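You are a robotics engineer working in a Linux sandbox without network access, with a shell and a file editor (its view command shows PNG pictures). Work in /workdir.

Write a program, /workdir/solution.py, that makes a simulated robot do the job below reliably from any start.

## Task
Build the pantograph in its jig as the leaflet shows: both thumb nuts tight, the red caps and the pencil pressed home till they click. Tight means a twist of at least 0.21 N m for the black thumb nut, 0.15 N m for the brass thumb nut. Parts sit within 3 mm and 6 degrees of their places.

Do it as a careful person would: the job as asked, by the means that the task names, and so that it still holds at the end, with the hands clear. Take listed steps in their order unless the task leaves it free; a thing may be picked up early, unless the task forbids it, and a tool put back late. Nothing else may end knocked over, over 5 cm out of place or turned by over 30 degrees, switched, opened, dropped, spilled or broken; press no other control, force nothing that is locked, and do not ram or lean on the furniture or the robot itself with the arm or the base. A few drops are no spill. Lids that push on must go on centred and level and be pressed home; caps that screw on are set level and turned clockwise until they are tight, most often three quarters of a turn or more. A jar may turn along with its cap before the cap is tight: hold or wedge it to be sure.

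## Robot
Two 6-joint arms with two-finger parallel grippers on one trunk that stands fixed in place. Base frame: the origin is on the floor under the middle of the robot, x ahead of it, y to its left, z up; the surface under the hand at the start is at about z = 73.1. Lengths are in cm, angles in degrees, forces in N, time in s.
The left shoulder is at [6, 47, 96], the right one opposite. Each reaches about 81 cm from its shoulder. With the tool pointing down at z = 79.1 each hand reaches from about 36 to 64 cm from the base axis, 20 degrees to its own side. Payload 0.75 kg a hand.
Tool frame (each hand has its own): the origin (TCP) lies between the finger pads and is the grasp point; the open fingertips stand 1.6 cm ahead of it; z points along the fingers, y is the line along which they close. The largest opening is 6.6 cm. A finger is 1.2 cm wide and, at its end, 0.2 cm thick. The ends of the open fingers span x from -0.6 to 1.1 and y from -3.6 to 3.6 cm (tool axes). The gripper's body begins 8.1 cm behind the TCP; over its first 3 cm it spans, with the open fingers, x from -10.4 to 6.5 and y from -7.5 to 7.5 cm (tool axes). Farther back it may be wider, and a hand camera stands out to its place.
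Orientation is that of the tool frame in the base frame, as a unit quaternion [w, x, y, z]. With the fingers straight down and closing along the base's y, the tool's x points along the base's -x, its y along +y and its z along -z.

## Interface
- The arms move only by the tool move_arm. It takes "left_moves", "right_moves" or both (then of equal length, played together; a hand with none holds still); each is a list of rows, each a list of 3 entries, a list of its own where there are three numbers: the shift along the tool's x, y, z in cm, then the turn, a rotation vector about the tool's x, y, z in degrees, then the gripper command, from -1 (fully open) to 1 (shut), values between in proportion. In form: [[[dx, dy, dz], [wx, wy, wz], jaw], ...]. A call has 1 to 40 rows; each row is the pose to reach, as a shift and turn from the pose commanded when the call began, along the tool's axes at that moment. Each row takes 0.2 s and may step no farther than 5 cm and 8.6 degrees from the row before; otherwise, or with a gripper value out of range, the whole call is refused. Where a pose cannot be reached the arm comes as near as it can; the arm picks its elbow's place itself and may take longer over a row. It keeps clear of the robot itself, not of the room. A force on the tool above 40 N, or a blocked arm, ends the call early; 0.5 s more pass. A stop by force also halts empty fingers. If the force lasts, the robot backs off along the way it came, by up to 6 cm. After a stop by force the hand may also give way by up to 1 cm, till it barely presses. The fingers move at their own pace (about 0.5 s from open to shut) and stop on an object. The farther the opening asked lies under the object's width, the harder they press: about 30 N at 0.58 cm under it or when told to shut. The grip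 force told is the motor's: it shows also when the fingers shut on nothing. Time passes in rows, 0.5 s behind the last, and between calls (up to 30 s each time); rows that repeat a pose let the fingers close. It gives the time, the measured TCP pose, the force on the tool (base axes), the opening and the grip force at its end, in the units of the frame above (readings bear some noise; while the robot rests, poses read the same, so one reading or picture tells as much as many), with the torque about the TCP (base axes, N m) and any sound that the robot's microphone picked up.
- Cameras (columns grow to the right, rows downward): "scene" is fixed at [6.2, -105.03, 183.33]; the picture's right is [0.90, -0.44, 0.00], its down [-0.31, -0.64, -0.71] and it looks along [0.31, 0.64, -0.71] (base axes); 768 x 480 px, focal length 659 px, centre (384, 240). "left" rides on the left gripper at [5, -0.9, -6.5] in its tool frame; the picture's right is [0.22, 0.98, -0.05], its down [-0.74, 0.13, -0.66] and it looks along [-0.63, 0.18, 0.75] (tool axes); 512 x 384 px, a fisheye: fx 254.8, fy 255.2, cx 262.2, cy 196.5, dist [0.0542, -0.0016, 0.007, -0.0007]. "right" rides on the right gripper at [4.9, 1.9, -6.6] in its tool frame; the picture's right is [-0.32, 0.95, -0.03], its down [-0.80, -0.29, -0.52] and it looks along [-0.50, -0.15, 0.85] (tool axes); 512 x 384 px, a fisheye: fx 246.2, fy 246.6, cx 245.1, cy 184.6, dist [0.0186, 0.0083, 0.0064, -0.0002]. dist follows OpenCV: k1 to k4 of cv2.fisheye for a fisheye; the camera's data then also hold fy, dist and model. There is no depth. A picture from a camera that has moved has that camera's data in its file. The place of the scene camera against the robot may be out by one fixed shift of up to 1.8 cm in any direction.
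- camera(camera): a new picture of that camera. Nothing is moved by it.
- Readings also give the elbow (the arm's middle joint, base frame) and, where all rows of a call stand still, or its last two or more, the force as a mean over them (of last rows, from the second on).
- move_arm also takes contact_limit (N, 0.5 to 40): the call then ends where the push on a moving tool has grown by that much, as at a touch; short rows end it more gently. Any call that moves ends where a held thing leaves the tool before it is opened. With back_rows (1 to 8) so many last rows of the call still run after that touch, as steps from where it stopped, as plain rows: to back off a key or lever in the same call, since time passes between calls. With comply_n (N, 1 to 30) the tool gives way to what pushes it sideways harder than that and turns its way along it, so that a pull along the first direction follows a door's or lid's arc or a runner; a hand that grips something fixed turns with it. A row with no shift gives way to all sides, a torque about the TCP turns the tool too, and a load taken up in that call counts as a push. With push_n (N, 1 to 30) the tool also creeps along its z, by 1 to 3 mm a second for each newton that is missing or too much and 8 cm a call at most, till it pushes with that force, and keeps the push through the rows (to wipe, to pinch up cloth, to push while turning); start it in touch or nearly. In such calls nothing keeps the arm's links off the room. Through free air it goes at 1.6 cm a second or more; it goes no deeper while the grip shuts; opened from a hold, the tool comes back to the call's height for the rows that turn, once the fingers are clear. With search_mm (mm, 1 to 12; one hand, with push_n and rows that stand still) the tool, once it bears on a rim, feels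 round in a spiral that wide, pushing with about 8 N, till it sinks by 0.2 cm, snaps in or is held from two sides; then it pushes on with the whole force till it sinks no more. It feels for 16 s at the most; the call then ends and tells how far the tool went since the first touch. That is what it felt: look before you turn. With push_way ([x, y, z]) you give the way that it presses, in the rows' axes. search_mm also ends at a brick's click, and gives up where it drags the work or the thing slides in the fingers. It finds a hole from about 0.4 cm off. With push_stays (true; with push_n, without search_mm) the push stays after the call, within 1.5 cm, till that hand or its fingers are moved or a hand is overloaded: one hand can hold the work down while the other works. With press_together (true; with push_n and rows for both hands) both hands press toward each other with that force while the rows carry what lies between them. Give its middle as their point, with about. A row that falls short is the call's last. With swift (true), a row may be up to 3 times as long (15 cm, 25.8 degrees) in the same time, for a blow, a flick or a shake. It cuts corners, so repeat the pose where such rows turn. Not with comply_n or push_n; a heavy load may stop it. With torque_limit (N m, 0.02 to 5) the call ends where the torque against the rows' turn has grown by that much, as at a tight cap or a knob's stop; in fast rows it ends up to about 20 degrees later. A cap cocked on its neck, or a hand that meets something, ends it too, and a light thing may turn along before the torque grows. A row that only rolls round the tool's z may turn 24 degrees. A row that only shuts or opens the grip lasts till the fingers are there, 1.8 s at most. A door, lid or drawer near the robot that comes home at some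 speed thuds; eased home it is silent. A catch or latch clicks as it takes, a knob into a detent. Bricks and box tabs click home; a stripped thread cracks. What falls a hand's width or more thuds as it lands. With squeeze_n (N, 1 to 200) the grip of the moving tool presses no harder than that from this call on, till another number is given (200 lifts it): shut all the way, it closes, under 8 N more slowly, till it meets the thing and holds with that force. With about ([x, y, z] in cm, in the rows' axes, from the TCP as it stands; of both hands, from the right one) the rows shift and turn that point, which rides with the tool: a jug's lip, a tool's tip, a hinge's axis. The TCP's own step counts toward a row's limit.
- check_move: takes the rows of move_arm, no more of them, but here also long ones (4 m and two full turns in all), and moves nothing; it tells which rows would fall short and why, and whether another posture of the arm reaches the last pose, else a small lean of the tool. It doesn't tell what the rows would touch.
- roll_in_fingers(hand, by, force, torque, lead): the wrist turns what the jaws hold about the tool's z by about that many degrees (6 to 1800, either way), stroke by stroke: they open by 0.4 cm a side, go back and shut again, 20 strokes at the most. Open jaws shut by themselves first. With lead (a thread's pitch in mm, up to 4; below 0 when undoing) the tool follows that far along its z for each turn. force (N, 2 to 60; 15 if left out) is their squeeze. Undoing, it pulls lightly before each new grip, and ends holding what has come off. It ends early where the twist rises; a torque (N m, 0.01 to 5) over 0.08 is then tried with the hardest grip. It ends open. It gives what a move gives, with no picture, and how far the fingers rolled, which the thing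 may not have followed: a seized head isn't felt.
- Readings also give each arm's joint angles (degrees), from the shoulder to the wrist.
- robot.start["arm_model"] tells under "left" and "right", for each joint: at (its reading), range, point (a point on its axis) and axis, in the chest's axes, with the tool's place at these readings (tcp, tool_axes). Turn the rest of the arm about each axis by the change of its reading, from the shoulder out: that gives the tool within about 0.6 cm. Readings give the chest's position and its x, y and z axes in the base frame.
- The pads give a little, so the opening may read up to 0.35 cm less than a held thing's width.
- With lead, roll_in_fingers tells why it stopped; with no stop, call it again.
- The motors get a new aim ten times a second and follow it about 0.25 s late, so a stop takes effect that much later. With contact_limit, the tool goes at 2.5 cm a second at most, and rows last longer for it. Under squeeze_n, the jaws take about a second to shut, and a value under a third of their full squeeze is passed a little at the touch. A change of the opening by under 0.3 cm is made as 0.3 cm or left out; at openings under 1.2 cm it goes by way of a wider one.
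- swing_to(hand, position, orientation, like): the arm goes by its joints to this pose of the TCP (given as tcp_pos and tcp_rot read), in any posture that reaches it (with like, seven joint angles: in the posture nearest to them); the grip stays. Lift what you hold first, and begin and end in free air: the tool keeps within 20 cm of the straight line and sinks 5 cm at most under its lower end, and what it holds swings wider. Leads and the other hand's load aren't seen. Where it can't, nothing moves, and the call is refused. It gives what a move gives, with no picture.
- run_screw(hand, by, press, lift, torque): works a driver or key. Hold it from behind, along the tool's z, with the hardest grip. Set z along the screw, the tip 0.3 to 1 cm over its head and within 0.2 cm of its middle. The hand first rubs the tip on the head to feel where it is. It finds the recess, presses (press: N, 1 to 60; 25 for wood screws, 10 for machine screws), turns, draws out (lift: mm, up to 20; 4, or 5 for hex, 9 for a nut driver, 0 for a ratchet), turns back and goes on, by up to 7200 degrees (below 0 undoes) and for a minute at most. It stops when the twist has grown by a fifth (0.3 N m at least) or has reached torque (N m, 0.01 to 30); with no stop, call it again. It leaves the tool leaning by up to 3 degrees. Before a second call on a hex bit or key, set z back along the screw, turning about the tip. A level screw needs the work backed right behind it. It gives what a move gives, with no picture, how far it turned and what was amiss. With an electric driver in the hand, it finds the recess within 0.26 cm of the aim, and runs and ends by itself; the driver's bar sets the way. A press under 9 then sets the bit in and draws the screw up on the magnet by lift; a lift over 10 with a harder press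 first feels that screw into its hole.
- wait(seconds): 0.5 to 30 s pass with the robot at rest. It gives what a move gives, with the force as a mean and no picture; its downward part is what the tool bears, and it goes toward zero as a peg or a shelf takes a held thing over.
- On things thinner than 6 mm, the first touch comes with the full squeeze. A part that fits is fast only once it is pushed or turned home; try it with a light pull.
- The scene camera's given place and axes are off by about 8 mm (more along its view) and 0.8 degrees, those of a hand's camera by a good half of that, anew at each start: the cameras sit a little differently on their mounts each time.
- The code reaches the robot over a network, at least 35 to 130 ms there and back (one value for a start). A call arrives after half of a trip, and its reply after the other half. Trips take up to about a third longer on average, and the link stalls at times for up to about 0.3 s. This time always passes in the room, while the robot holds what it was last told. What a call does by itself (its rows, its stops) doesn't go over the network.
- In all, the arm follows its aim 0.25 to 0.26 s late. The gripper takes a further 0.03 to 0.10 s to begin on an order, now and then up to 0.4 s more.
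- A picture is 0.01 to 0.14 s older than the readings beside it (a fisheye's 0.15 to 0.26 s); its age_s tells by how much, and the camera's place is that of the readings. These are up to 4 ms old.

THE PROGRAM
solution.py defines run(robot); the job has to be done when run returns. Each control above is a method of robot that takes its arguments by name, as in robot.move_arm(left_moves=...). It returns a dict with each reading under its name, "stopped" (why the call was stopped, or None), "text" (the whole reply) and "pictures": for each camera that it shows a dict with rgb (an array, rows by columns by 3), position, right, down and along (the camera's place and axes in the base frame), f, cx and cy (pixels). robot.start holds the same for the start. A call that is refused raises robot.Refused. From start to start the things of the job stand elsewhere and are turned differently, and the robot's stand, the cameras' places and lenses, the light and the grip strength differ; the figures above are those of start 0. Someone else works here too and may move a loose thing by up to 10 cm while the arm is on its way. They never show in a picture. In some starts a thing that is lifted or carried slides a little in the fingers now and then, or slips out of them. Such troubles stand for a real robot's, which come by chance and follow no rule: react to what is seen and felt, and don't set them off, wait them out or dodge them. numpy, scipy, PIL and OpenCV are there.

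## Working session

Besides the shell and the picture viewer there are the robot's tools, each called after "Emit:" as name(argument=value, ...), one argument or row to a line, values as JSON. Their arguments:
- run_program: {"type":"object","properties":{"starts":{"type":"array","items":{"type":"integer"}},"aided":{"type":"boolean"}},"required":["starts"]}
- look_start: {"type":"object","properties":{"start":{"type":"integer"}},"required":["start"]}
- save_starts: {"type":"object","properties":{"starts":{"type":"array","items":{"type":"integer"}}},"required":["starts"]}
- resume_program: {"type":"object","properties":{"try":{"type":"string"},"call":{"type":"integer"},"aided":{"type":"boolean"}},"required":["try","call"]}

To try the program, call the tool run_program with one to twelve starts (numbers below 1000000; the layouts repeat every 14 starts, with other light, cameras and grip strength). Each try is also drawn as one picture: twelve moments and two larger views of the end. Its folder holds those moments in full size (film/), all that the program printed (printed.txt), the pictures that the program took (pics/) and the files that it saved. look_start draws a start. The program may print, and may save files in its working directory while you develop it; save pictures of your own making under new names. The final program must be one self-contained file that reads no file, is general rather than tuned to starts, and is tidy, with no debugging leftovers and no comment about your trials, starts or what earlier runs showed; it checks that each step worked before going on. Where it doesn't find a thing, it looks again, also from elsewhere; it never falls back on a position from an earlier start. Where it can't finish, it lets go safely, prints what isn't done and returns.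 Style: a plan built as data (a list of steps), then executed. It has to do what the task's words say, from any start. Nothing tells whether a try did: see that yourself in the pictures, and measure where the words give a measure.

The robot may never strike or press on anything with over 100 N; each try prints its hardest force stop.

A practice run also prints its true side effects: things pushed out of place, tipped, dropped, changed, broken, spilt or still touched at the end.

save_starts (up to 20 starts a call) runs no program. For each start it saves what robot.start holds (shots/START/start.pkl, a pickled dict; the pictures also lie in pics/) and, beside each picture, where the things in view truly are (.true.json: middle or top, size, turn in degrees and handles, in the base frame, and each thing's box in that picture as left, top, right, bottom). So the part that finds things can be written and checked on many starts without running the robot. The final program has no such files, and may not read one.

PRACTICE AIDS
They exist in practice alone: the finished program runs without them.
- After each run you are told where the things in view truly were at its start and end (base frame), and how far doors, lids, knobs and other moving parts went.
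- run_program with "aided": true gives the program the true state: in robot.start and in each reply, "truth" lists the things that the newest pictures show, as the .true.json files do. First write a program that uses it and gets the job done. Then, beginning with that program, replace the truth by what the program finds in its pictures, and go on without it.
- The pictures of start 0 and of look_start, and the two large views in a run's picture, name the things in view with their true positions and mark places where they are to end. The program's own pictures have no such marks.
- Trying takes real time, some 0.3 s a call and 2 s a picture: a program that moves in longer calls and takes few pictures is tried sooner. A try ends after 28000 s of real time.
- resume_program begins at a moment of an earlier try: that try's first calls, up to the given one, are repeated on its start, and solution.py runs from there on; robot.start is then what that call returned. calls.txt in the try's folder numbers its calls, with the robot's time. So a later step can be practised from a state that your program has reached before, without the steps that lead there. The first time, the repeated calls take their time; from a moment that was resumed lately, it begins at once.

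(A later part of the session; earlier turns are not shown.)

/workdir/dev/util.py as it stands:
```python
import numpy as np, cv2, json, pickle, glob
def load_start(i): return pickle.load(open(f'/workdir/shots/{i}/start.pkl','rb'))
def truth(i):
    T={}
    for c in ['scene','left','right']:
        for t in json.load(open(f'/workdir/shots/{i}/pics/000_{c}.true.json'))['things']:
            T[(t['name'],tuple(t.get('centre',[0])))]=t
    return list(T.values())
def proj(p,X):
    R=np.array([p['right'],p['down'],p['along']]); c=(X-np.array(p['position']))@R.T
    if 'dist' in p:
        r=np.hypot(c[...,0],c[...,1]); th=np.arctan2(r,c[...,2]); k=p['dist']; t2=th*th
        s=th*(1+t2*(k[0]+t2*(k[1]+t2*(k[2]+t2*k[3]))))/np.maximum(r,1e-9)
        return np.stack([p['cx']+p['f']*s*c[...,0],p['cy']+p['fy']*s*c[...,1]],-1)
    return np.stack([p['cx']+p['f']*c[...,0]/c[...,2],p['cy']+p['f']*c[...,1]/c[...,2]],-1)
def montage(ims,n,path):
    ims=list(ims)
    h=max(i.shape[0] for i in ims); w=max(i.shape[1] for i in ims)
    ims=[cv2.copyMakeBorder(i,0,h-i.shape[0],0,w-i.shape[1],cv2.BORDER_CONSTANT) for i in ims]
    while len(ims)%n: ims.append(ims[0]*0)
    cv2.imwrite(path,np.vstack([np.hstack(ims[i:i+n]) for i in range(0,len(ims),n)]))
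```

```bash
cd /workdir/dev; python3 -c "
from util import *
for b in range(14):
  for i in (b,b+14,b+28):
    if i>33: continue
    T=truth(i); d=load_start(i)
    print(i,[(t['name'],t['centre'],t['size'][0],t['yaw']) for t in T if t['name'] in('anchor block','anchor bar')],d['left_tcp_pos'],d['right_tcp_pos'],d['pictures']['scene']['position'])
from scipy.spatial.transform import Rotation as Rot
np.set_printoptions(precision=2,suppress=True,linewidth=200)
for i in range(0,34,2):
    d=load_start(i)
    for s in('left','right'):
        p=d['pictures'][s]; q=d[s+'_tcp_rot']; R=Rot.from_quat(q[1:]+q[:1]).as_matrix()
        print(i,s,R.T@(p['position']-d[s+'_tcp_pos']),R.T@p['along'],R.T@p['right'],p['f'],p['cx'],p['cy'],p['dist'])
"
```

```text
0 [('anchor block', [55.3, -42.8, 75.3], 4.7, 87.0), ('anchor bar', [60.8, 34.8, 74.9], 30.9, -32.0)] [28.6, -4.58, 94.82] [33.16, -48.3, 103.7] [   6.2  -105.03  183.33]
14 [('anchor block', [55.3, -42.8, 75.3], 4.7, 87.0), ('anchor bar', [60.8, 34.8, 74.9], 30.9, -32.0)] [29.03, 0.28, 103.48] [34.11, -39.53, 101.63] [  14.79 -105.66  185.79]
28 [('anchor block', [55.3, -42.8, 75.3], 4.7, 87.0), ('anchor bar', [60.8, 34.8, 74.9], 30.9, -32.0)] [28.95, 0.39, 94.89] [29.49, -37.65, 99.33] [ 26.78 -89.32 153.57]
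1 [('anchor block', [46.1, -28.7, 74.2], 4.7, 151.0), ('anchor bar', [64.6, 43.0, 73.7], 30.7, 163.0)] [29.05, 1.0, 106.71] [41.9, -34.97, 97.16] [  1.78 -66.98 203.12]
15 [('anchor block', [46.1, -28.7, 74.2], 4.7, 151.0), ('anchor bar', [64.6, 43.0, 73.7], 30.7, 163.0)] [35.27, 3.06, 96.49] [41.1, -35.02, 105.57] [ -5.15 -76.83 193.45]
29 [('anchor block', [46.1, -28.7, 74.2], 4.7, 151.0), ('anchor bar', [64.6, 43.0, 73.7], 30.7, 163.0)] [28.89, 2.9, 105.69] [37.52, -41.61, 100.38] [-20.38 -95.18 225.86]
2 [('anchor block', [72.4, -33.1, 74.6], 4.3, -126.0), ('anchor bar', [37.9, 40.2, 74.3], 28.4, 179.0)] [35.47, 0.28, 100.2] [42.45, -32.5, 103.65] [ 17.47 -52.66 165.04]
16 [('anchor block', [72.4, -33.2, 74.6], 4.3, -126.0), ('anchor bar', [37.9, 40.2, 74.3], 28.4, 179.0)] [35.1, 4.9, 101.76] [23.87, -77.89, 96.31] [  -7.34 -104.73  189.1 ]
30 [('anchor block', [72.4, -33.1, 74.6], 4.3, -126.0), ('anchor bar', [37.9, 40.2, 74.3], 28.4, 179.0)] [35.5, 1.95, 103.4] [43.44, -32.42, 97.37] [ 16.28 -79.17 190.14]
3 [('anchor block', [53.5, -21.3, 74.4], 4.4, 110.0), ('anchor bar', [61.6, 46.6, 74.1], 28.6, 6.0)] [35.28, 3.3, 101.54] [32.21, -26.73, 105.96] [  20.92 -104.38  162.3 ]
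17 [('anchor block', [53.5, -21.3, 74.4], 4.4, 110.0), ('anchor bar', [61.6, 46.6, 74.1], 28.6, 6.0)] [34.99, 5.35, 99.63] [41.39, -35.39, 107.28] [ 17.82  81.06 137.46]
31 [('anchor block', [53.5, -21.3, 74.4], 4.4, 110.0), ('anchor bar', [61.6, 46.6, 74.1], 28.6, 6.0)] [34.38, 8.35, 100.11] [43.51, -34.78, 105.2] [-8.0000e-02 -9.6050e+01  2.2237e+02]
4 [('anchor block', [70.5, -39.8, 75.1], 4.5, -89.0), ('anchor bar', [52.6, 37.8, 74.8], 29.5, 2.0)] [35.34, 2.29, 99.49] [29.25, -35.45, 104.02] [ 32.88 -92.75 139.47]
18 [('anchor block', [70.5, -39.8, 75.1], 4.5, -89.0), ('anchor bar', [52.6, 37.8, 74.8], 29.5, 2.0)] [29.02, 0.52, 105.8] [36.6, -32.93, 104.74] [ 36.96 -92.64 140.83]
32 [('anchor block', [70.5, -39.8, 75.1], 4.5, -89.0), ('anchor bar', [52.6, 37.8, 74.8], 29.5, 2.0)] [35.28, 2.66, 97.8] [34.36, -29.79, 108.05] [  29.64 -115.67  168.36]
5 [('anchor block', [63.4, -32.1, 74.6], 4.4, 23.0), ('anchor bar', [46.7, 41.0, 74.2], 29.2, 21.0)] [28.89, 0.76, 94.32] [40.42, -28.88, 99.59] [  5.32  99.74 161.42]
19 [('anchor block', [63.4, -32.1, 74.6], 4.4, 23.0), ('anchor bar', [46.7, 41.0, 74.2], 29.2, 21.0)] [28.67, 4.44, 104.44] [35.32, -29.41, 99.67] [  8.93 -62.07 146.89]
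33 [('anchor block', [63.3, -32.1, 74.6], 4.4, 23.0), ('anchor bar', [46.7, 41.0, 74.2], 29.2, 21.0)] [34.83, 6.36, 103.31] [41.51, -34.75, 100.42] [  7.87 -87.   174.56]
6 [('anchor block', [61.2, -28.2, 74.5], 4.6, 138.0), ('anchor bar', [52.8, 40.9, 74.0], 30.5, 165.0)] [28.52, 5.48, 106.08] [38.92, -31.35, 102.05] [ 15.27 -55.   157.47]
20 [('anchor block', [61.2, -28.2, 74.5], 4.6, 138.0), ('anchor bar', [52.8, 40.9, 74.0], 30.5, 165.0)] [35.38, 1.75, 98.42] [41.79, -30.82, 100.23] [ -6.99 -83.71 169.24]
7 [('anchor block', [65.0, -32.8, 75.0], 4.5, -22.0), ('anchor bar', [40.1, 34.7, 74.4], 29.8, 177.0)] [29.06, 0.9, 105.03] [20.88, -79.61, 99.13] [  17.31 -107.23  148.42]
21 [('anchor block', [65.0, -32.8, 75.0], 4.5, -22.0), ('anchor bar', [40.1, 34.7, 74.4], 29.8, 177.0)] [29.0, 2.02, 106.67] [39.08, -33.22, 103.63] [ 22.39 -57.1  166.19]
8 [('anchor block', [67.6, -36.5, 74.8], 4.2, -82.0), ('anchor bar', [51.4, 40.8, 74.4], 27.9, -175.0)] [35.29, 3.4, 100.36] [42.47, -40.0, 97.14] [ 29.8  -79.05 139.28]
22 [('anchor block', [67.6, -36.5, 74.8], 4.2, -82.0), ('anchor bar', [51.4, 40.8, 74.4], 27.9, -175.0)] [35.36, 1.6, 98.76] [44.59, -33.47, 101.22] [  2.76 -79.27 112.17]
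9 [('anchor block', [46.3, -32.0, 74.1], 4.1, 160.0), ('anchor bar', [49.7, 36.3, 74.0], 26.7, 164.0)] [28.99, 1.37, 104.85] [33.66, -40.07, 106.4] [-13.84  44.96 158.62]
23 [('anchor block', [46.3, -32.0, 74.1], 4.1, 160.0), ('anchor bar', [49.7, 36.3, 74.0], 26.7, 164.0)] [35.29, 2.58, 100.99] [35.56, -41.84, 101.17] [-23.52  57.75 191.57]
10 [('anchor block', [72.1, -30.3, 74.6], 4.7, -92.0), ('anchor bar', [53.8, 41.6, 74.2], 30.8, 18.0)] [28.92, 1.52, 103.34] [36.66, -35.36, 98.94] [ 12.98 -66.64 150.81]
24 [('anchor block', [72.1, -30.3, 74.6], 4.7, -92.0), ('anchor bar', [53.8, 41.6, 74.2], 30.8, 18.0)] [35.22, 3.27, 99.43] [24.21, -77.87, 104.73] [  8.47 -78.39 173.77]
11 [('anchor block', [52.0, -32.8, 74.5], 4.3, -82.0), ('anchor bar', [71.9, 31.9, 74.3], 28.1, 178.0)] [28.92, 2.01, 103.56] [40.86, -41.59, 104.99] [ 47.44  79.66 137.66]
25 [('anchor block', [52.0, -32.8, 74.5], 4.3, -82.0), ('anchor bar', [71.9, 31.9, 74.3], 28.1, 178.0)] [35.14, 3.85, 96.47] [43.98, -40.1, 100.97] [ 27.42  48.22 168.53]
12 [('anchor block', [65.8, -32.2, 75.4], 4.7, 66.0), ('anchor bar', [45.3, 41.6, 74.9], 31.1, 8.0)] [35.41, -0.02, 97.25] [39.66, -33.8, 99.2] [ 30.84 -71.29 157.26]
26 [('anchor block', [65.8, -32.2, 75.4], 4.7, 66.0), ('anchor bar', [45.3, 41.6, 74.9], 31.1, 8.0)] [35.34, 2.34, 102.62] [30.62, -33.42, 99.29] [-19.93  69.92 230.99]
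13 [('anchor block', [63.1, -37.7, 74.9], 4.6, -148.0), ('anchor bar', [51.2, 38.3, 74.3], 29.9, 178.0)] [28.97, -0.6, 94.53] [33.02, -38.28, 98.93] [ 19.15  69.35 191.5 ]
27 [('anchor block', [63.1, -37.7, 74.9], 4.6, -148.0), ('anchor bar', [51.2, 38.3, 74.3], 29.9, 178.0)] [28.89, -1.89, 94.49] [33.68, -39.06, 102.55] [ 11.12  97.39 159.17]
0 left [ 4.98 -0.95 -6.51] [-0.63  0.18  0.75] [ 0.22  0.98 -0.05] 254.8 262.2 196.5 [ 0.05 -0.    0.01 -0.  ]
0 right [ 4.9   1.95 -6.57] [-0.5  -0.15  0.85] [-0.32  0.95 -0.03] 246.2 245.1 184.6 [ 0.02  0.01  0.01 -0.  ]
2 left [ 5.07 -1.7  -6.92] [-0.55  0.12  0.82] [0.25 0.97 0.03] 249.5 258.8 196.5 [ 0.02  0.01  0.01 -0.  ]
2 right [ 4.6   1.59 -6.49] [-0.53 -0.09  0.84] [-0.21  0.98 -0.03] 248.0 258.3 200.1 [ 0.05  0.02  0.01 -0.  ]
4 left [ 5.1  -1.41 -6.94] [-0.58  0.11  0.81] [ 0.18  0.98 -0.01] 267.8 249.3 193.6 [ 0.02 -0.01  0.01 -0.  ]
4 right [ 4.66  1.37 -6.67] [-0.63 -0.15  0.76] [-0.24  0.97 -0.01] 251.5 263.9 198.3 [0.02 0.02 0.01 0.  ]
6 left [ 5.3  -0.86 -7.1 ] [-0.49  0.2   0.85] [ 0.31  0.95 -0.04] 252.8 248.9 186.7 [ 0.    0.02  0.01 -0.  ]
6 right [ 4.92  1.07 -6.71] [-0.62 -0.17  0.77] [-0.27  0.96  0.  ] 284.8 267.4 195.5 [-0.02  0.01  0.   -0.  ]
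8 left [ 4.69 -1.12 -6.48] [-0.58  0.11  0.81] [ 0.16  0.99 -0.02] 262.3 259.8 191.9 [ 0.01  0.    0.01 -0.  ]
8 right [ 4.85  1.16 -6.67] [-0.62 -0.1   0.78] [-0.27  0.96 -0.09] 261.9 247.7 180.5 [ 0.    0.01  0.01 -0.  ]
10 left [ 5.02 -1.02 -7.  ] [-0.64  0.13  0.76] [0.28 0.96 0.07] 282.4 253.3 196.2 [-0.02 -0.    0.01 -0.  ]
10 right [ 4.58  1.23 -6.62] [-0.52 -0.15  0.84] [-0.3   0.95 -0.02] 253.8 261.0 184.2 [ 0.06  0.02  0.   -0.  ]
12 left [ 4.38 -1.38 -6.54] [-0.56  0.09  0.83] [0.28 0.96 0.08] 263.0 261.1 199.7 [ 0.03  0.02  0.   -0.  ]
12 right [ 4.98  1.   -6.74] [-0.52 -0.14  0.84] [-0.33  0.94 -0.04] 256.6 242.8 180.5 [ 0.02  0.03  0.01 -0.  ]
14 left [ 5.18 -1.61 -6.96] [-0.56  0.16  0.81] [ 0.22  0.98 -0.04] 254.8 265.9 188.9 [-0.    0.02  0.01  0.  ]
14 right [ 4.85  1.06 -6.53] [-0.65 -0.14  0.75] [-0.21  0.98  0.01] 271.7 250.3 194.2 [ 0.02  0.    0.01 -0.  ]
16 left [ 4.26 -1.51 -6.54] [-0.54  0.17  0.82] [0.34 0.94 0.03] 236.6 255.9 203.5 [ 0.07  0.01  0.01 -0.  ]
16 right [ 5.11  0.88 -6.61] [-0.55 -0.15  0.82] [-0.18  0.98  0.05] 259.1 261.1 193.3 [ 0.05 -0.01  0.01 -0.  ]
18 left [ 5.26 -1.63 -6.92] [-0.56  0.12  0.82] [0.32 0.94 0.08] 245.0 264.1 192.9 [ 0.03  0.01  0.   -0.  ]
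18 right [ 5.12  2.06 -6.66] [-0.58 -0.18  0.8 ] [-0.29  0.96  0.01] 279.9 247.2 202.1 [ 0.01  0.    0.01 -0.  ]
20 left [ 5.43 -1.39 -6.87] [-0.57  0.1   0.81] [0.31 0.95 0.1 ] 256.2 266.4 191.5 [-0.    0.01  0.01  0.  ]
20 right [ 5.52  1.3  -6.98] [-0.63 -0.13  0.76] [-0.22  0.97 -0.01] 255.6 250.8 188.8 [ 0.02  0.01  0.01 -0.  ]
22 left [ 5.29 -0.9  -6.56] [-0.6   0.19  0.78] [0.31 0.95 0.01] 269.2 262.9 185.8 [ 0.04  0.02  0.01 -0.  ]
22 right [ 4.75  1.   -6.75] [-0.65 -0.14  0.75] [-0.21  0.98  0.  ] 256.9 242.4 186.4 [-0.01  0.02  0.01 -0.  ]
24 left [ 5.41 -1.34 -6.78] [-0.54  0.08  0.84] [0.18 0.98 0.02] 241.3 251.8 192.9 [ 0.04  0.01  0.01 -0.  ]
24 right [ 4.86  1.23 -6.47] [-0.56 -0.2   0.8 ] [-0.28  0.96  0.04] 263.1 257.4 193.9 [ 0.01  0.01  0.01 -0.  ]
26 left [ 4.7  -1.55 -6.6 ] [-0.6   0.14  0.79] [0.26 0.97 0.03] 272.3 252.2 197.3 [ 0.01  0.01  0.01 -0.  ]
26 right [ 4.79  1.27 -6.76] [-0.62 -0.12  0.78] [-0.29  0.95 -0.09] 245.8 271.4 187.3 [ 0.02  0.02  0.01 -0.  ]
28 left [ 4.68 -1.27 -6.5 ] [-0.53  0.13  0.84] [ 0.24  0.97 -0.  ] 270.5 267.5 202.3 [ 0.03  0.01  0.01 -0.  ]
28 right [ 4.93  1.81 -6.95] [-0.6  -0.2   0.78] [-0.27  0.96  0.04] 240.7 253.5 193.0 [ 0.05  0.01  0.01 -0.  ]
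30 left [ 5.46 -1.78 -6.96] [-0.59  0.19  0.79] [ 0.21  0.97 -0.08] 257.4 262.8 203.5 [ 0.04  0.01  0.01 -0.  ]
30 right [ 5.65  1.75 -6.99] [-0.53 -0.15  0.83] [-0.24  0.97  0.02] 266.5 244.0 184.1 [ 0.02 -0.    0.01 -0.  ]
32 left [ 5.48 -1.58 -7.06] [-0.52  0.15  0.84] [ 0.27  0.96 -0.01] 260.0 251.2 195.7 [ 0.02 -0.01  0.   -0.  ]
32 right [ 4.59  1.5  -6.43] [-0.62 -0.21  0.76] [-0.22  0.97  0.08] 272.9 258.4 203.5 [0.04 0.01 0.   0.  ]
```

```bash
cd /workdir/dev; cat > jigpos.py <<'EOF'
from util import *
from scipy.optimize import least_squares
from scipy.spatial.transform import Rotation as Rot
def calib(i):
    d=load_start(i); p=d['pictures']['scene']
    T=json.load(open(f'/workdir/shots/{i}/pics/000_scene.true.json'))['things']
    items=[]
    for t in T:
        n=t['name']; c=np.array(t['centre']); s=t['size']
        if n in('pivot cap','black thumb nut','brass thumb nut'):
            a=np.linspace(0,6.28,24); P=np.array([[s[0]/2*np.cos(b),s[0]/2*np.sin(b),z] for b in a for z in(-s[2]/2,s[2]/2)])+c
        elif n in('short bar','anchor bar'):
            a=np.linspace(0,6.28,24); y=np.radians(t['yaw']); u=np.array([np.cos(y),np.sin(y),0])*(s[0]-s[1])/2
            P=np.array([np.array([s[1]/2*np.cos(b),s[1]/2*np.sin(b),z])+e*u for b in a for z in(-s[2]/2,s[2]/2) for e in(-1,1)])+c
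        else: continue
        items.append((P,np.array(t['box'],float)))
    def mk(x):
        q=dict(p); R=Rot.from_rotvec(x[3:]).as_matrix(); q['position']=p['position']+x[:3]
        for k in('right','down','along'): q[k]=R@p[k]
        return q
    def f(x):
        q=mk(x); r=[]
        for P,b in items:
            uv=proj(q,P); r+=list((uv.min(0)+uv.max(0))/2-(b[:2]+b[2:])/2)
        return np.r_[r,x[:3]/0.8*.5,x[3:]/0.014*.5]
    s=least_squares(f,np.zeros(6),loss='soft_l1',f_scale=0.5)
    s=least_squares(f,s.x,loss='cauchy',f_scale=0.5)
    return mk(s.x),s
if __name__=='__main__':
  for part in range(2):
    ims=[]
    for b in range(part*7,part*7+7):
      for i in (b,b+14,b+28):
        if i>33: continue
        p,s=calib(i); print(i,np.round(s.x[:3],1),np.round(np.degrees(s.x[3:]),1),np.median(abs(s.fun)))
        z=[t for t in truth(i) if t['name']=='parts board'][0]['foot_top_z'][0]+1.6
        k=7
        ys,xs=np.meshgrid(np.arange(30,-30,-1/k),np.arange(76,38,-1/k))
        uv=proj(p,np.stack([xs,ys,xs*0+z],-1)).astype(np.float32)
        im=cv2.remap(p['rgb'][...,::-1].copy(),uv[...,0],uv[...,1],cv2.INTER_LINEAR)
        for y in(47,-47):
            for r,c in((60,(0,0,255)),(70,(255,0,0)),(75,(0,255,255))): cv2.circle(im,(int((30-y)*k),int((76-6)*k)),r*k,c,1)
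        cv2.putText(im,str(i),(10,30),0,1,(0,0,255),2)
        ims.append(im)
    montage(ims,4,f'../tmp/a{part}.png')
EOF
python3 jigpos.py
```

```text
0 [ 0.4  0.4 -0.2] [-0.3 -0.3  0.1] 0.18216863541576345
14 [ 0.   1.3 -0.4] [-0.1  0.3 -0.4] 0.17775138411023841
28 [ 1.  -0.8 -0.7] [-0.4 -0.2  0.2] 0.14279626543224744
1 [-0.  -2.1  0.3] [0.1 0.4 0.6] 0.2087697875235712Traceback (most recent call last):
  File "/workdir/dev/jigpos.py", line 35, in <module>
    p,s=calib(i); print(i,np.round(s.x[:3],1),np.round(np.degrees(s.x[3:]),1),np.median(abs(s.fun)))
        ~~~~~^^^
  File "/workdir/dev/jigpos.py", line 16, in calib
    items.append((P,np.array(t['box'],float)))
                             ~^^^^^^^
KeyError: 'box'
```

View /workdir/tmp/a0.png

```text
The path /workdir/tmp/a0.png does not exist. Please provide a valid path.
```

View /workdir/tmp/a1.png

```text
The path /workdir/tmp/a1.png does not exist. Please provide a valid path.
```

```bash
cd /workdir/dev; sed -i "s/        n=t\['name'\]; c=/        if 'box' not in t: continue\n        n=t['name']; c=/" jigpos.py; python3 jigpos.py >/dev/null
```

```text
Traceback (most recent call last):
  File "/workdir/dev/jigpos.py", line 37, in <module>
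    z=[t for t in truth(i) if t['name']=='parts board'][0]['foot_top_z'][0]+1.6
      ~~~~~~~~~~~~~~~~~~~~~~~~~~~~~~~~~~~~~~~~~~~~~~~~~^^^
IndexError: list index out of range
```

View /workdir/tmp/a0.png

```text
The path /workdir/tmp/a0.png does not exist. Please provide a valid path.
```

View /workdir/tmp/a1.png

```text
The path /workdir/tmp/a1.png does not exist. Please provide a valid path.
```

```bash
cd /workdir/dev; sed -i "s/z=\[t for t in truth(i)/z=[t for t in truth(b)/" jigpos.py; python3 jigpos.py >/dev/null
```

```text
(no output)
```

View /workdir/tmp/a0.png

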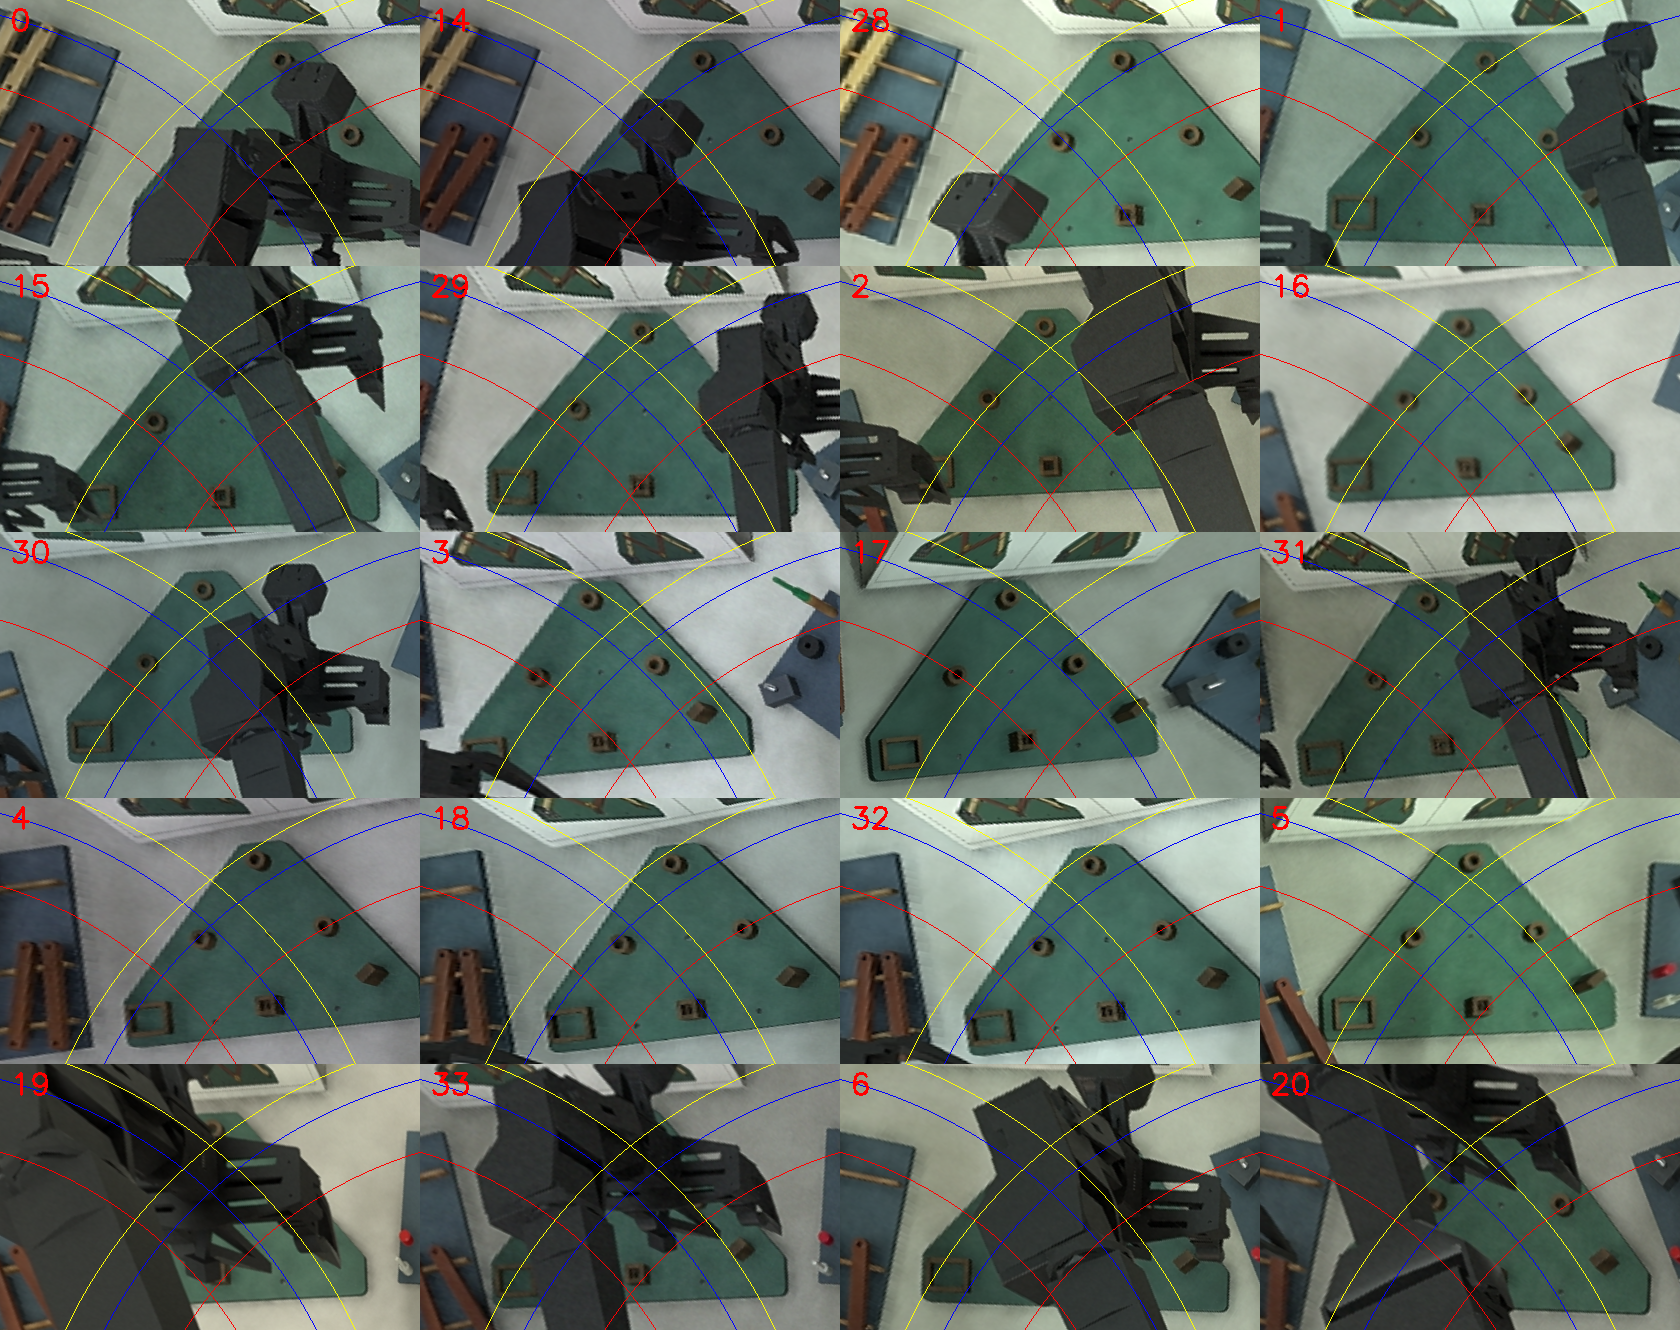

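View /workdir/tmp/a1.png

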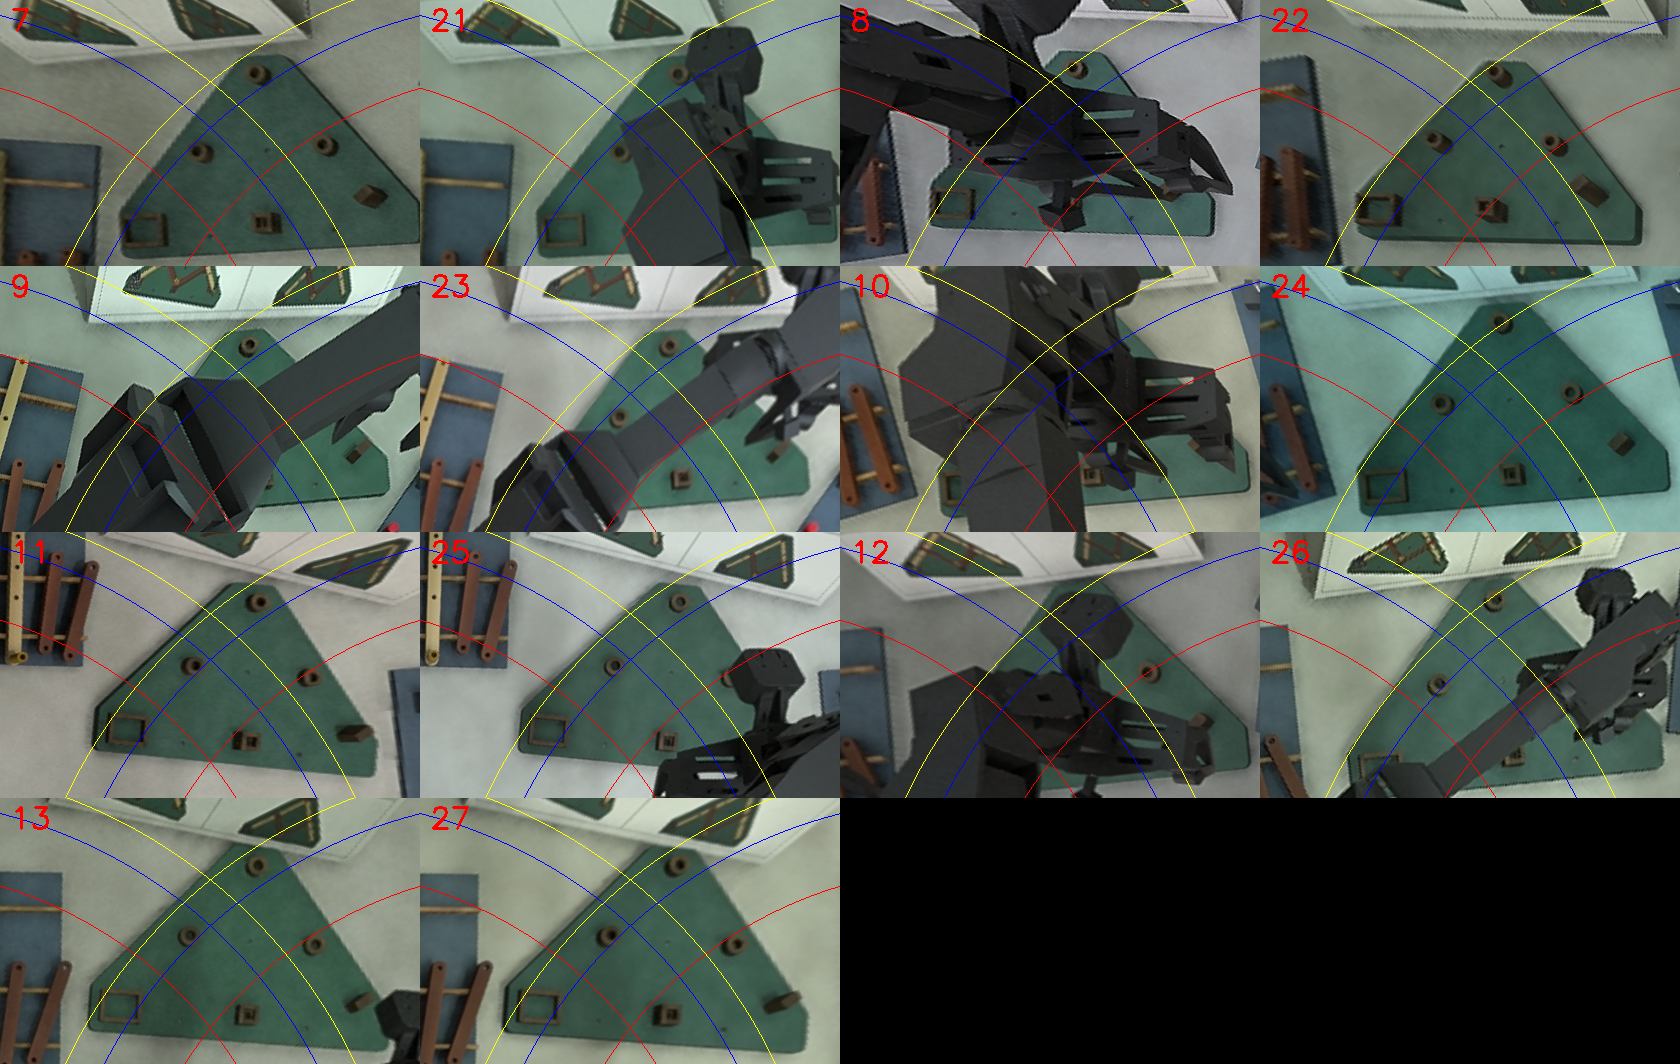

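```bash
cd /workdir; cat > dev/xlib.py <<'EOF'
import numpy as np, time, pickle, os
from scipy.spatial.transform import Rotation as Rot
from scipy.optimize import least_squares
np.set_printoptions(precision=2,suppress=True,linewidth=200)
LOG=[]
def quat(q): return Rot.from_quat([q[1],q[2],q[3],q[0]]).as_matrix()
def toq(R):
    q=Rot.from_matrix(R).as_quat(); return [float(v) for v in (q[3],q[0],q[1],q[2])]
DOWN=np.diag([-1.,1,-1])
def Rz(a): return Rot.from_euler('z',a,degrees=True).as_matrix()
def Ry(a): return Rot.from_euler('y',a,degrees=True).as_matrix()
def Rx(a): return Rot.from_euler('x',a,degrees=True).as_matrix()
SH={'left':np.array([6,47,96.]),'right':np.array([6,-47,96.])}
SG={'left':np.array([-1,1,1,-1,1,-1.]),'right':np.ones(6)}
def fk(side,q):
    q=np.asarray(q)*SG[side]
    A=Rz(q[0])@Ry(q[1]); p=SH[side]+A@[6,0,30.]
    A=A@Ry(q[2]); p=p+A@[0,0,30.]
    A=A@Rz(q[3])@Ry(q[4])@Rz(q[5]); return p+A@[0,0,19.98],A
def ik(side,p,R,q0):
    def f(q):
        a,B=fk(side,q); return np.r_[a-p,Rot.from_matrix(B.T@R).as_rotvec()*10]
    return least_squares(f,q0).x
def lean(side,p,th,roll=0):
    d=np.array(p)-SH[side]; return Rz(np.degrees(np.arctan2(d[1],d[0])))@Ry(180-th)@Rz(roll)
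class Arm:
    def __init__(s,robot,side):
        s.r=robot; s.side=side; s.last=robot.start; s.jaw=-1; s.cmd=s.pose(); s.verbose=True
    def pose(s): return np.array(s.last[s.side+'_tcp_pos']),quat(s.last[s.side+'_tcp_rot'])
    def q(s): return np.delete(s.last[s.side+'_joint angles'],2)
    def note(s,r,what):
        s.last=r; p,R=s.pose()
        LOG.append(dict(kind=what,side=s.side,cmd=s.cmd,r={k:v for k,v in r.items() if k not in('pictures','truth')}))
        extra=[l for l in r['text'].split('\n') if not l.startswith(('left_','right_','clock','chest')) and 'joints allow' not in l]
        if s.verbose: print(what,s.side,r['clock'],r['stopped'],'p',p,'err',p-s.cmd[0],Rot.from_matrix(R@s.cmd[1].T).as_rotvec(degrees=True),'F',r[s.side+'_force'],'q',s.q(),'w',r[s.side+'_grip_width'],extra)
    def swing(s,p,R,like=None):
        k={} if like is None else dict(like=like)
        try: r=s.r.swing_to(hand=s.side,position=[float(v) for v in p],orientation=toq(R),**k)
        except s.r.Refused as e: print('refused',e); return
        s.cmd=(np.array(p,float),R); s.note(r,'swing')
    def rows(s,poses):
        p0,R0=s.cmd
        return [[(R0.T@(p-p0)).tolist(),Rot.from_matrix(R0.T@R).as_rotvec(degrees=True).tolist(),s.jaw] for p,R in poses]
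    def play(s,poses,**k):
        r=s.r.move_arm(**{s.side+'_moves':s.rows(poses)},**k); s.cmd=poses[-1]; s.note(r,'move')
        if r['stopped'] or 'out of reach' in r['text']: s.cmd=s.pose()
    def line(s,p,R,step=3,hold=0):
        p0,R0=s.cmd; p=np.array(p,float); w=Rot.from_matrix(R0.T@R).as_rotvec()
        n=int(max(1,np.ceil(np.linalg.norm(p-p0)/step),np.ceil(np.degrees(np.linalg.norm(w))/7)))
        P=[(p0+(p-p0)*t,R0@Rot.from_rotvec(w*t).as_matrix()) for t in np.arange(1,n+1)/n]
        return P+P[-1:]*hold
    def go(s,p,R=None,step=3,hold=0,**k): s.play(s.line(p,s.cmd[1] if R is None else R,step,hold),**k)
    def pic(s,cam=None,tag=''):
        r=s.r.camera(camera=cam or s.side)
        LOG.append(dict(kind='pic',tag=tag,side=s.side,cmd=s.cmd,pic=dict(r['pictures'][cam or s.side]),truth=r.get('truth'),r={k:v for k,v in s.last.items() if k not in('pictures','truth')}))
def run(robot):
    try: main(robot)
    finally: pickle.dump(LOG,open('log.pkl','wb'))
EOF
cat > dev/x2.py <<'EOF'
def main(robot):
    L=Arm(robot,'left'); R=Arm(robot,'right')
    for a in(L,R): print(fk(a.side,a.q()),a.pose())
    L.swing([35,30,95],DOWN)
    R.swing([45,-30,88],lean('right',[45,-30,88],0))
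    print(robot.check_move(right_moves=[[[-40,0,0],[0,0,0],-1]])['text'])
    for (p,th) in (([45,-30,84],0),([58,-10,82],35)):
        R.go(p,lean('right',p,th))
        for i in range(3): R.note(robot.wait(seconds=2),'wait')
        q0=ik('right',*R.cmd,R.q())
        R.verbose=False
        for j in range(6):
            out=[]
            for d in [.25,.5,.75,1,1.25,1.5,1.25,1,.75,.5,.25,0,-.25,-.5,-.75,-1,-1.5,-1,-.5,0]:
                q=q0.copy(); q[j]+=d*(1 if j<3 else 2); R.play([fk('right',q)])
                out.append((q[j]-q0[j],(ik('right',*R.pose(),q)-q0)[j]))
            print(j); print(np.array(out).T)
        R.verbose=True
        R.pic()
    for (p,th,roll) in (([58,-10,88],40,0),([62,-12,90],60,0),([62,-12,90],75,90),([60,-14,86],70,170),([60,-14,84],50,170),([64,-10,82],50,170),([48,-5,82],30,170),([48,-15,90],20,170)):
        R.go(p,lean('right',p,th,roll)); R.pic(); R.pic('scene')
EOF
cat dev/xlib.py dev/x2.py > solution.py
```

```text
(no output)
```

Emit:
run_program(
  starts=[0],
  aided=true,
)

```text
start 0: the program ran to its end; ended at 234 s after 277 calls; force stops 0; side effects: none; picture: runs/005_start0/film.png
truly, at the start (base frame, cm): anchor block middle [55.3, -42.8, 75.3], turned 87.0 degrees; tracer pin middle [47.1, -54.4, 75.6], turned -104.0 degrees; pivot pin middle [37.7, -37.4, 75.6], turned 173.0 degrees; pivot pin middle [39.0, -45.3, 75.6], turned -62.0 degrees; pivot pin middle [35.4, -49.3, 75.6], turned -35.0 degrees; anchor bar middle [60.8, 34.8, 74.9], turned -32.0 degrees; pencil bar middle [59.5, 30.5, 75.7], turned 147.0 degrees; short bar middle [51.1, 27.9, 74.9], turned 152.0 degrees; short bar middle [49.9, 23.8, 74.9], turned 147.0 degrees; black thumb nut middle [53.8, -49.4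, 74.6], turned 120.0 degrees; brass thumb nut middle [47.5, -46.0, 74.6], turned 23.0 degrees; pivot cap middle [45.5, -39.5, 74.5], turned -75.0 degrees; pivot cap middle [43.8, -47.6, 74.5], turned -125.0 degrees; pivot cap middle [41.0, -54.3, 74.5], turned -140.0 degrees; green pencil middle [53.9, -56.1, 78.8], turned 166.0 degrees; parts board middle [46.6, -47.7, 75.8], turned -104.0 degrees
truly, at the end (base frame, cm): anchor block middle [55.3, -42.8, 75.3], turned 87.0 degrees; tracer pin middle [47.1, -54.4, 75.6], turned -104.0 degrees; pivot pin middle [37.7, -37.4, 75.6], turned 173.0 degrees; pivot pin middle [39.0, -45.3, 75.6], turned -62.0 degrees; pivot pin middle [35.4, -49.3, 75.6], turned -35.0 degrees; anchor bar middle [60.8, 34.8, 74.9], turned -32.0 degrees; pencil bar middle [59.5, 30.5, 75.7], turned 147.0 degrees; short bar middle [51.1, 27.9, 74.9], turned 152.0 degrees; short bar middle [49.9, 23.8, 74.9], turned 147.0 degrees; black thumb nut middle [53.8, -49.4, 74.6], turned 120.0 degrees; brass thumb nut middle [47.5, -46.0, 74.6], turned 23.0 degrees; pivot cap middle [45.5, -39.5, 74.5], turned -75.0 degrees; pivot cap middle [43.8, -47.6, 74.5], turned -125.0 degrees; pivot cap middle [41.0, -54.3, 74.5], turned -140.0 degrees; green pencil middle [53.9, -56.1, 78.8], turned 166.0 degrees; parts board middle [58.6, 27.9, 73.9], turned -109.0 degrees
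.5   0.75  1.    1.25  1.5   1.25  1.    0.75  0.5   0.25  0.   -0.25 -0.5  -0.75 -1.   -1.5  -1.   -0.5   0.  ]
 [ 0.56  0.73  1.04  1.22  1.38  1.71  1.87  1.84  1.85  1.83  1.84  1.91  1.94  1.89  1.96  1.86  1.69  1.69  1.69  1.63]]
2
[[ 0.25  0.5   0.75  1.    1.25  1.5   1.25  1.    0.75  0.5   0.25  0.   -0.25 -0.5  -0.75 -1.   -1.5  -1.   -0.5   0.  ]
 [ 0.43  0.48  0.96  1.13  1.15  1.56  1.53  1.4   1.23  1.16  0.87  0.33  0.35 -0.13 -0.23 -0.2  -0.81 -0.84 -0.57 -0.08]]
3
[[ 0.5   1.    1.5   2.    2.5   3.    2.5   2.    1.5   1.    0.5   0.   -0.5  -1.   -1.5  -2.   -3.   -2.   -1.    0.  ]
 [ 0.17  0.55  1.13  1.88  2.45  2.76  2.4   2.44  2.19  1.18  0.62  0.32  0.04 -1.12 -1.47 -1.94 -2.56 -2.01 -0.98 -0.59]]
4
[[ 0.5   1.    1.5   2.    2.5   3.    2.5   2.    1.5   1.    0.5   0.   -0.5  -1.   -1.5  -2.   -3.   -2.   -1.    0.  ]
 [ 0.58  0.56  0.89  1.75  2.62  2.49  2.79  1.93  1.8   1.04  0.74  0.66 -0.16 -0.64 -1.43 -1.42 -2.24 -2.22 -1.36 -0.3 ]]
5
[[ 0.5   1.    1.5   2.    2.5   3.    2.5   2.    1.5   1.    0.5   0.   -0.5  -1.   -1.5  -2.   -3.   -2.   -1.    0.  ]
 [ 0.48  0.12  1.23  1.42  1.44  2.68  1.98  1.75  1.18  0.85  0.03  0.57  0.   -0.95 -1.82 -2.68 -2.9  -2.41 -0.96 -0.41]]
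move right 219.3 None p [ 57.6  -10.29  84.61] err [-0.4  -0.29 -3.39] [-1.85  2.5   0.43] F [11.5, 8.1, -1.6] q [35.4 42.3 74.7  0.3 26.1 -0.7] w 6.59 []
move right 220.9 None p [ 61.5  -12.16  87.25] err [-0.5  -0.16 -2.75] [-1.62  2.46  0.21] F [4.4, 3.8, -1.9] q [32.1 40.4 83.9 -1.6 -1.4  1.4] w 6.59 []
move right 224.3 None p [ 61.98 -12.12  89.59] err [-0.02 -0.12 -0.41] [-0.66  0.41 -0.03] F [2.2, 1.2, 2.8] q [ 31.9  41.   90.2  -0.1 -25.5  89.6] w 6.59 []
move right 227.5 None p [ 59.94 -13.86  85.65] err [-0.06  0.14 -0.35] [-0.64  0.23  0.22] F [2.4, 2.1, 2.1] q [ 31.6  41.2  96.1   0.2 -26.9 169.3] w 6.59 []
move right 228.9 None p [ 59.46 -14.21  82.9 ] err [-0.54 -0.21 -1.1 ] [-0.6   0.72  0.24] F [-8.1, -4.6, 2.0] q [ 31.5  41.   87.6   2.1   2.2 167.6] w 6.59 []
move right 230.2 None p [ 63.51 -10.34  80.95] err [-0.49 -0.34 -1.05] [-1.54  0.61  0.57] F [-10.3, -8.3, 3.8] q [ 32.6  52.5  68.3  -0.9  10.4 169.7] w 6.59 []
move right 232.2 None p [47.67 -5.61 79.1 ] err [-0.33 -0.61 -2.9 ] [-1.73  1.6  -0.05] F [8.4, 8.5, -5.4] q [ 44.8  43.   81.8  -0.1  27.5 169.8] w 6.59 []
move right 234.1 None p [ 47.71 -15.02  87.6 ] err [-0.29 -0.02 -2.4 ] [-1.14  1.75 -0.01] F [9.0, 6.3, -1.8] q [ 37.5  28.2  87.6   0.1  46.3 170. ] w 6.59 []
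```

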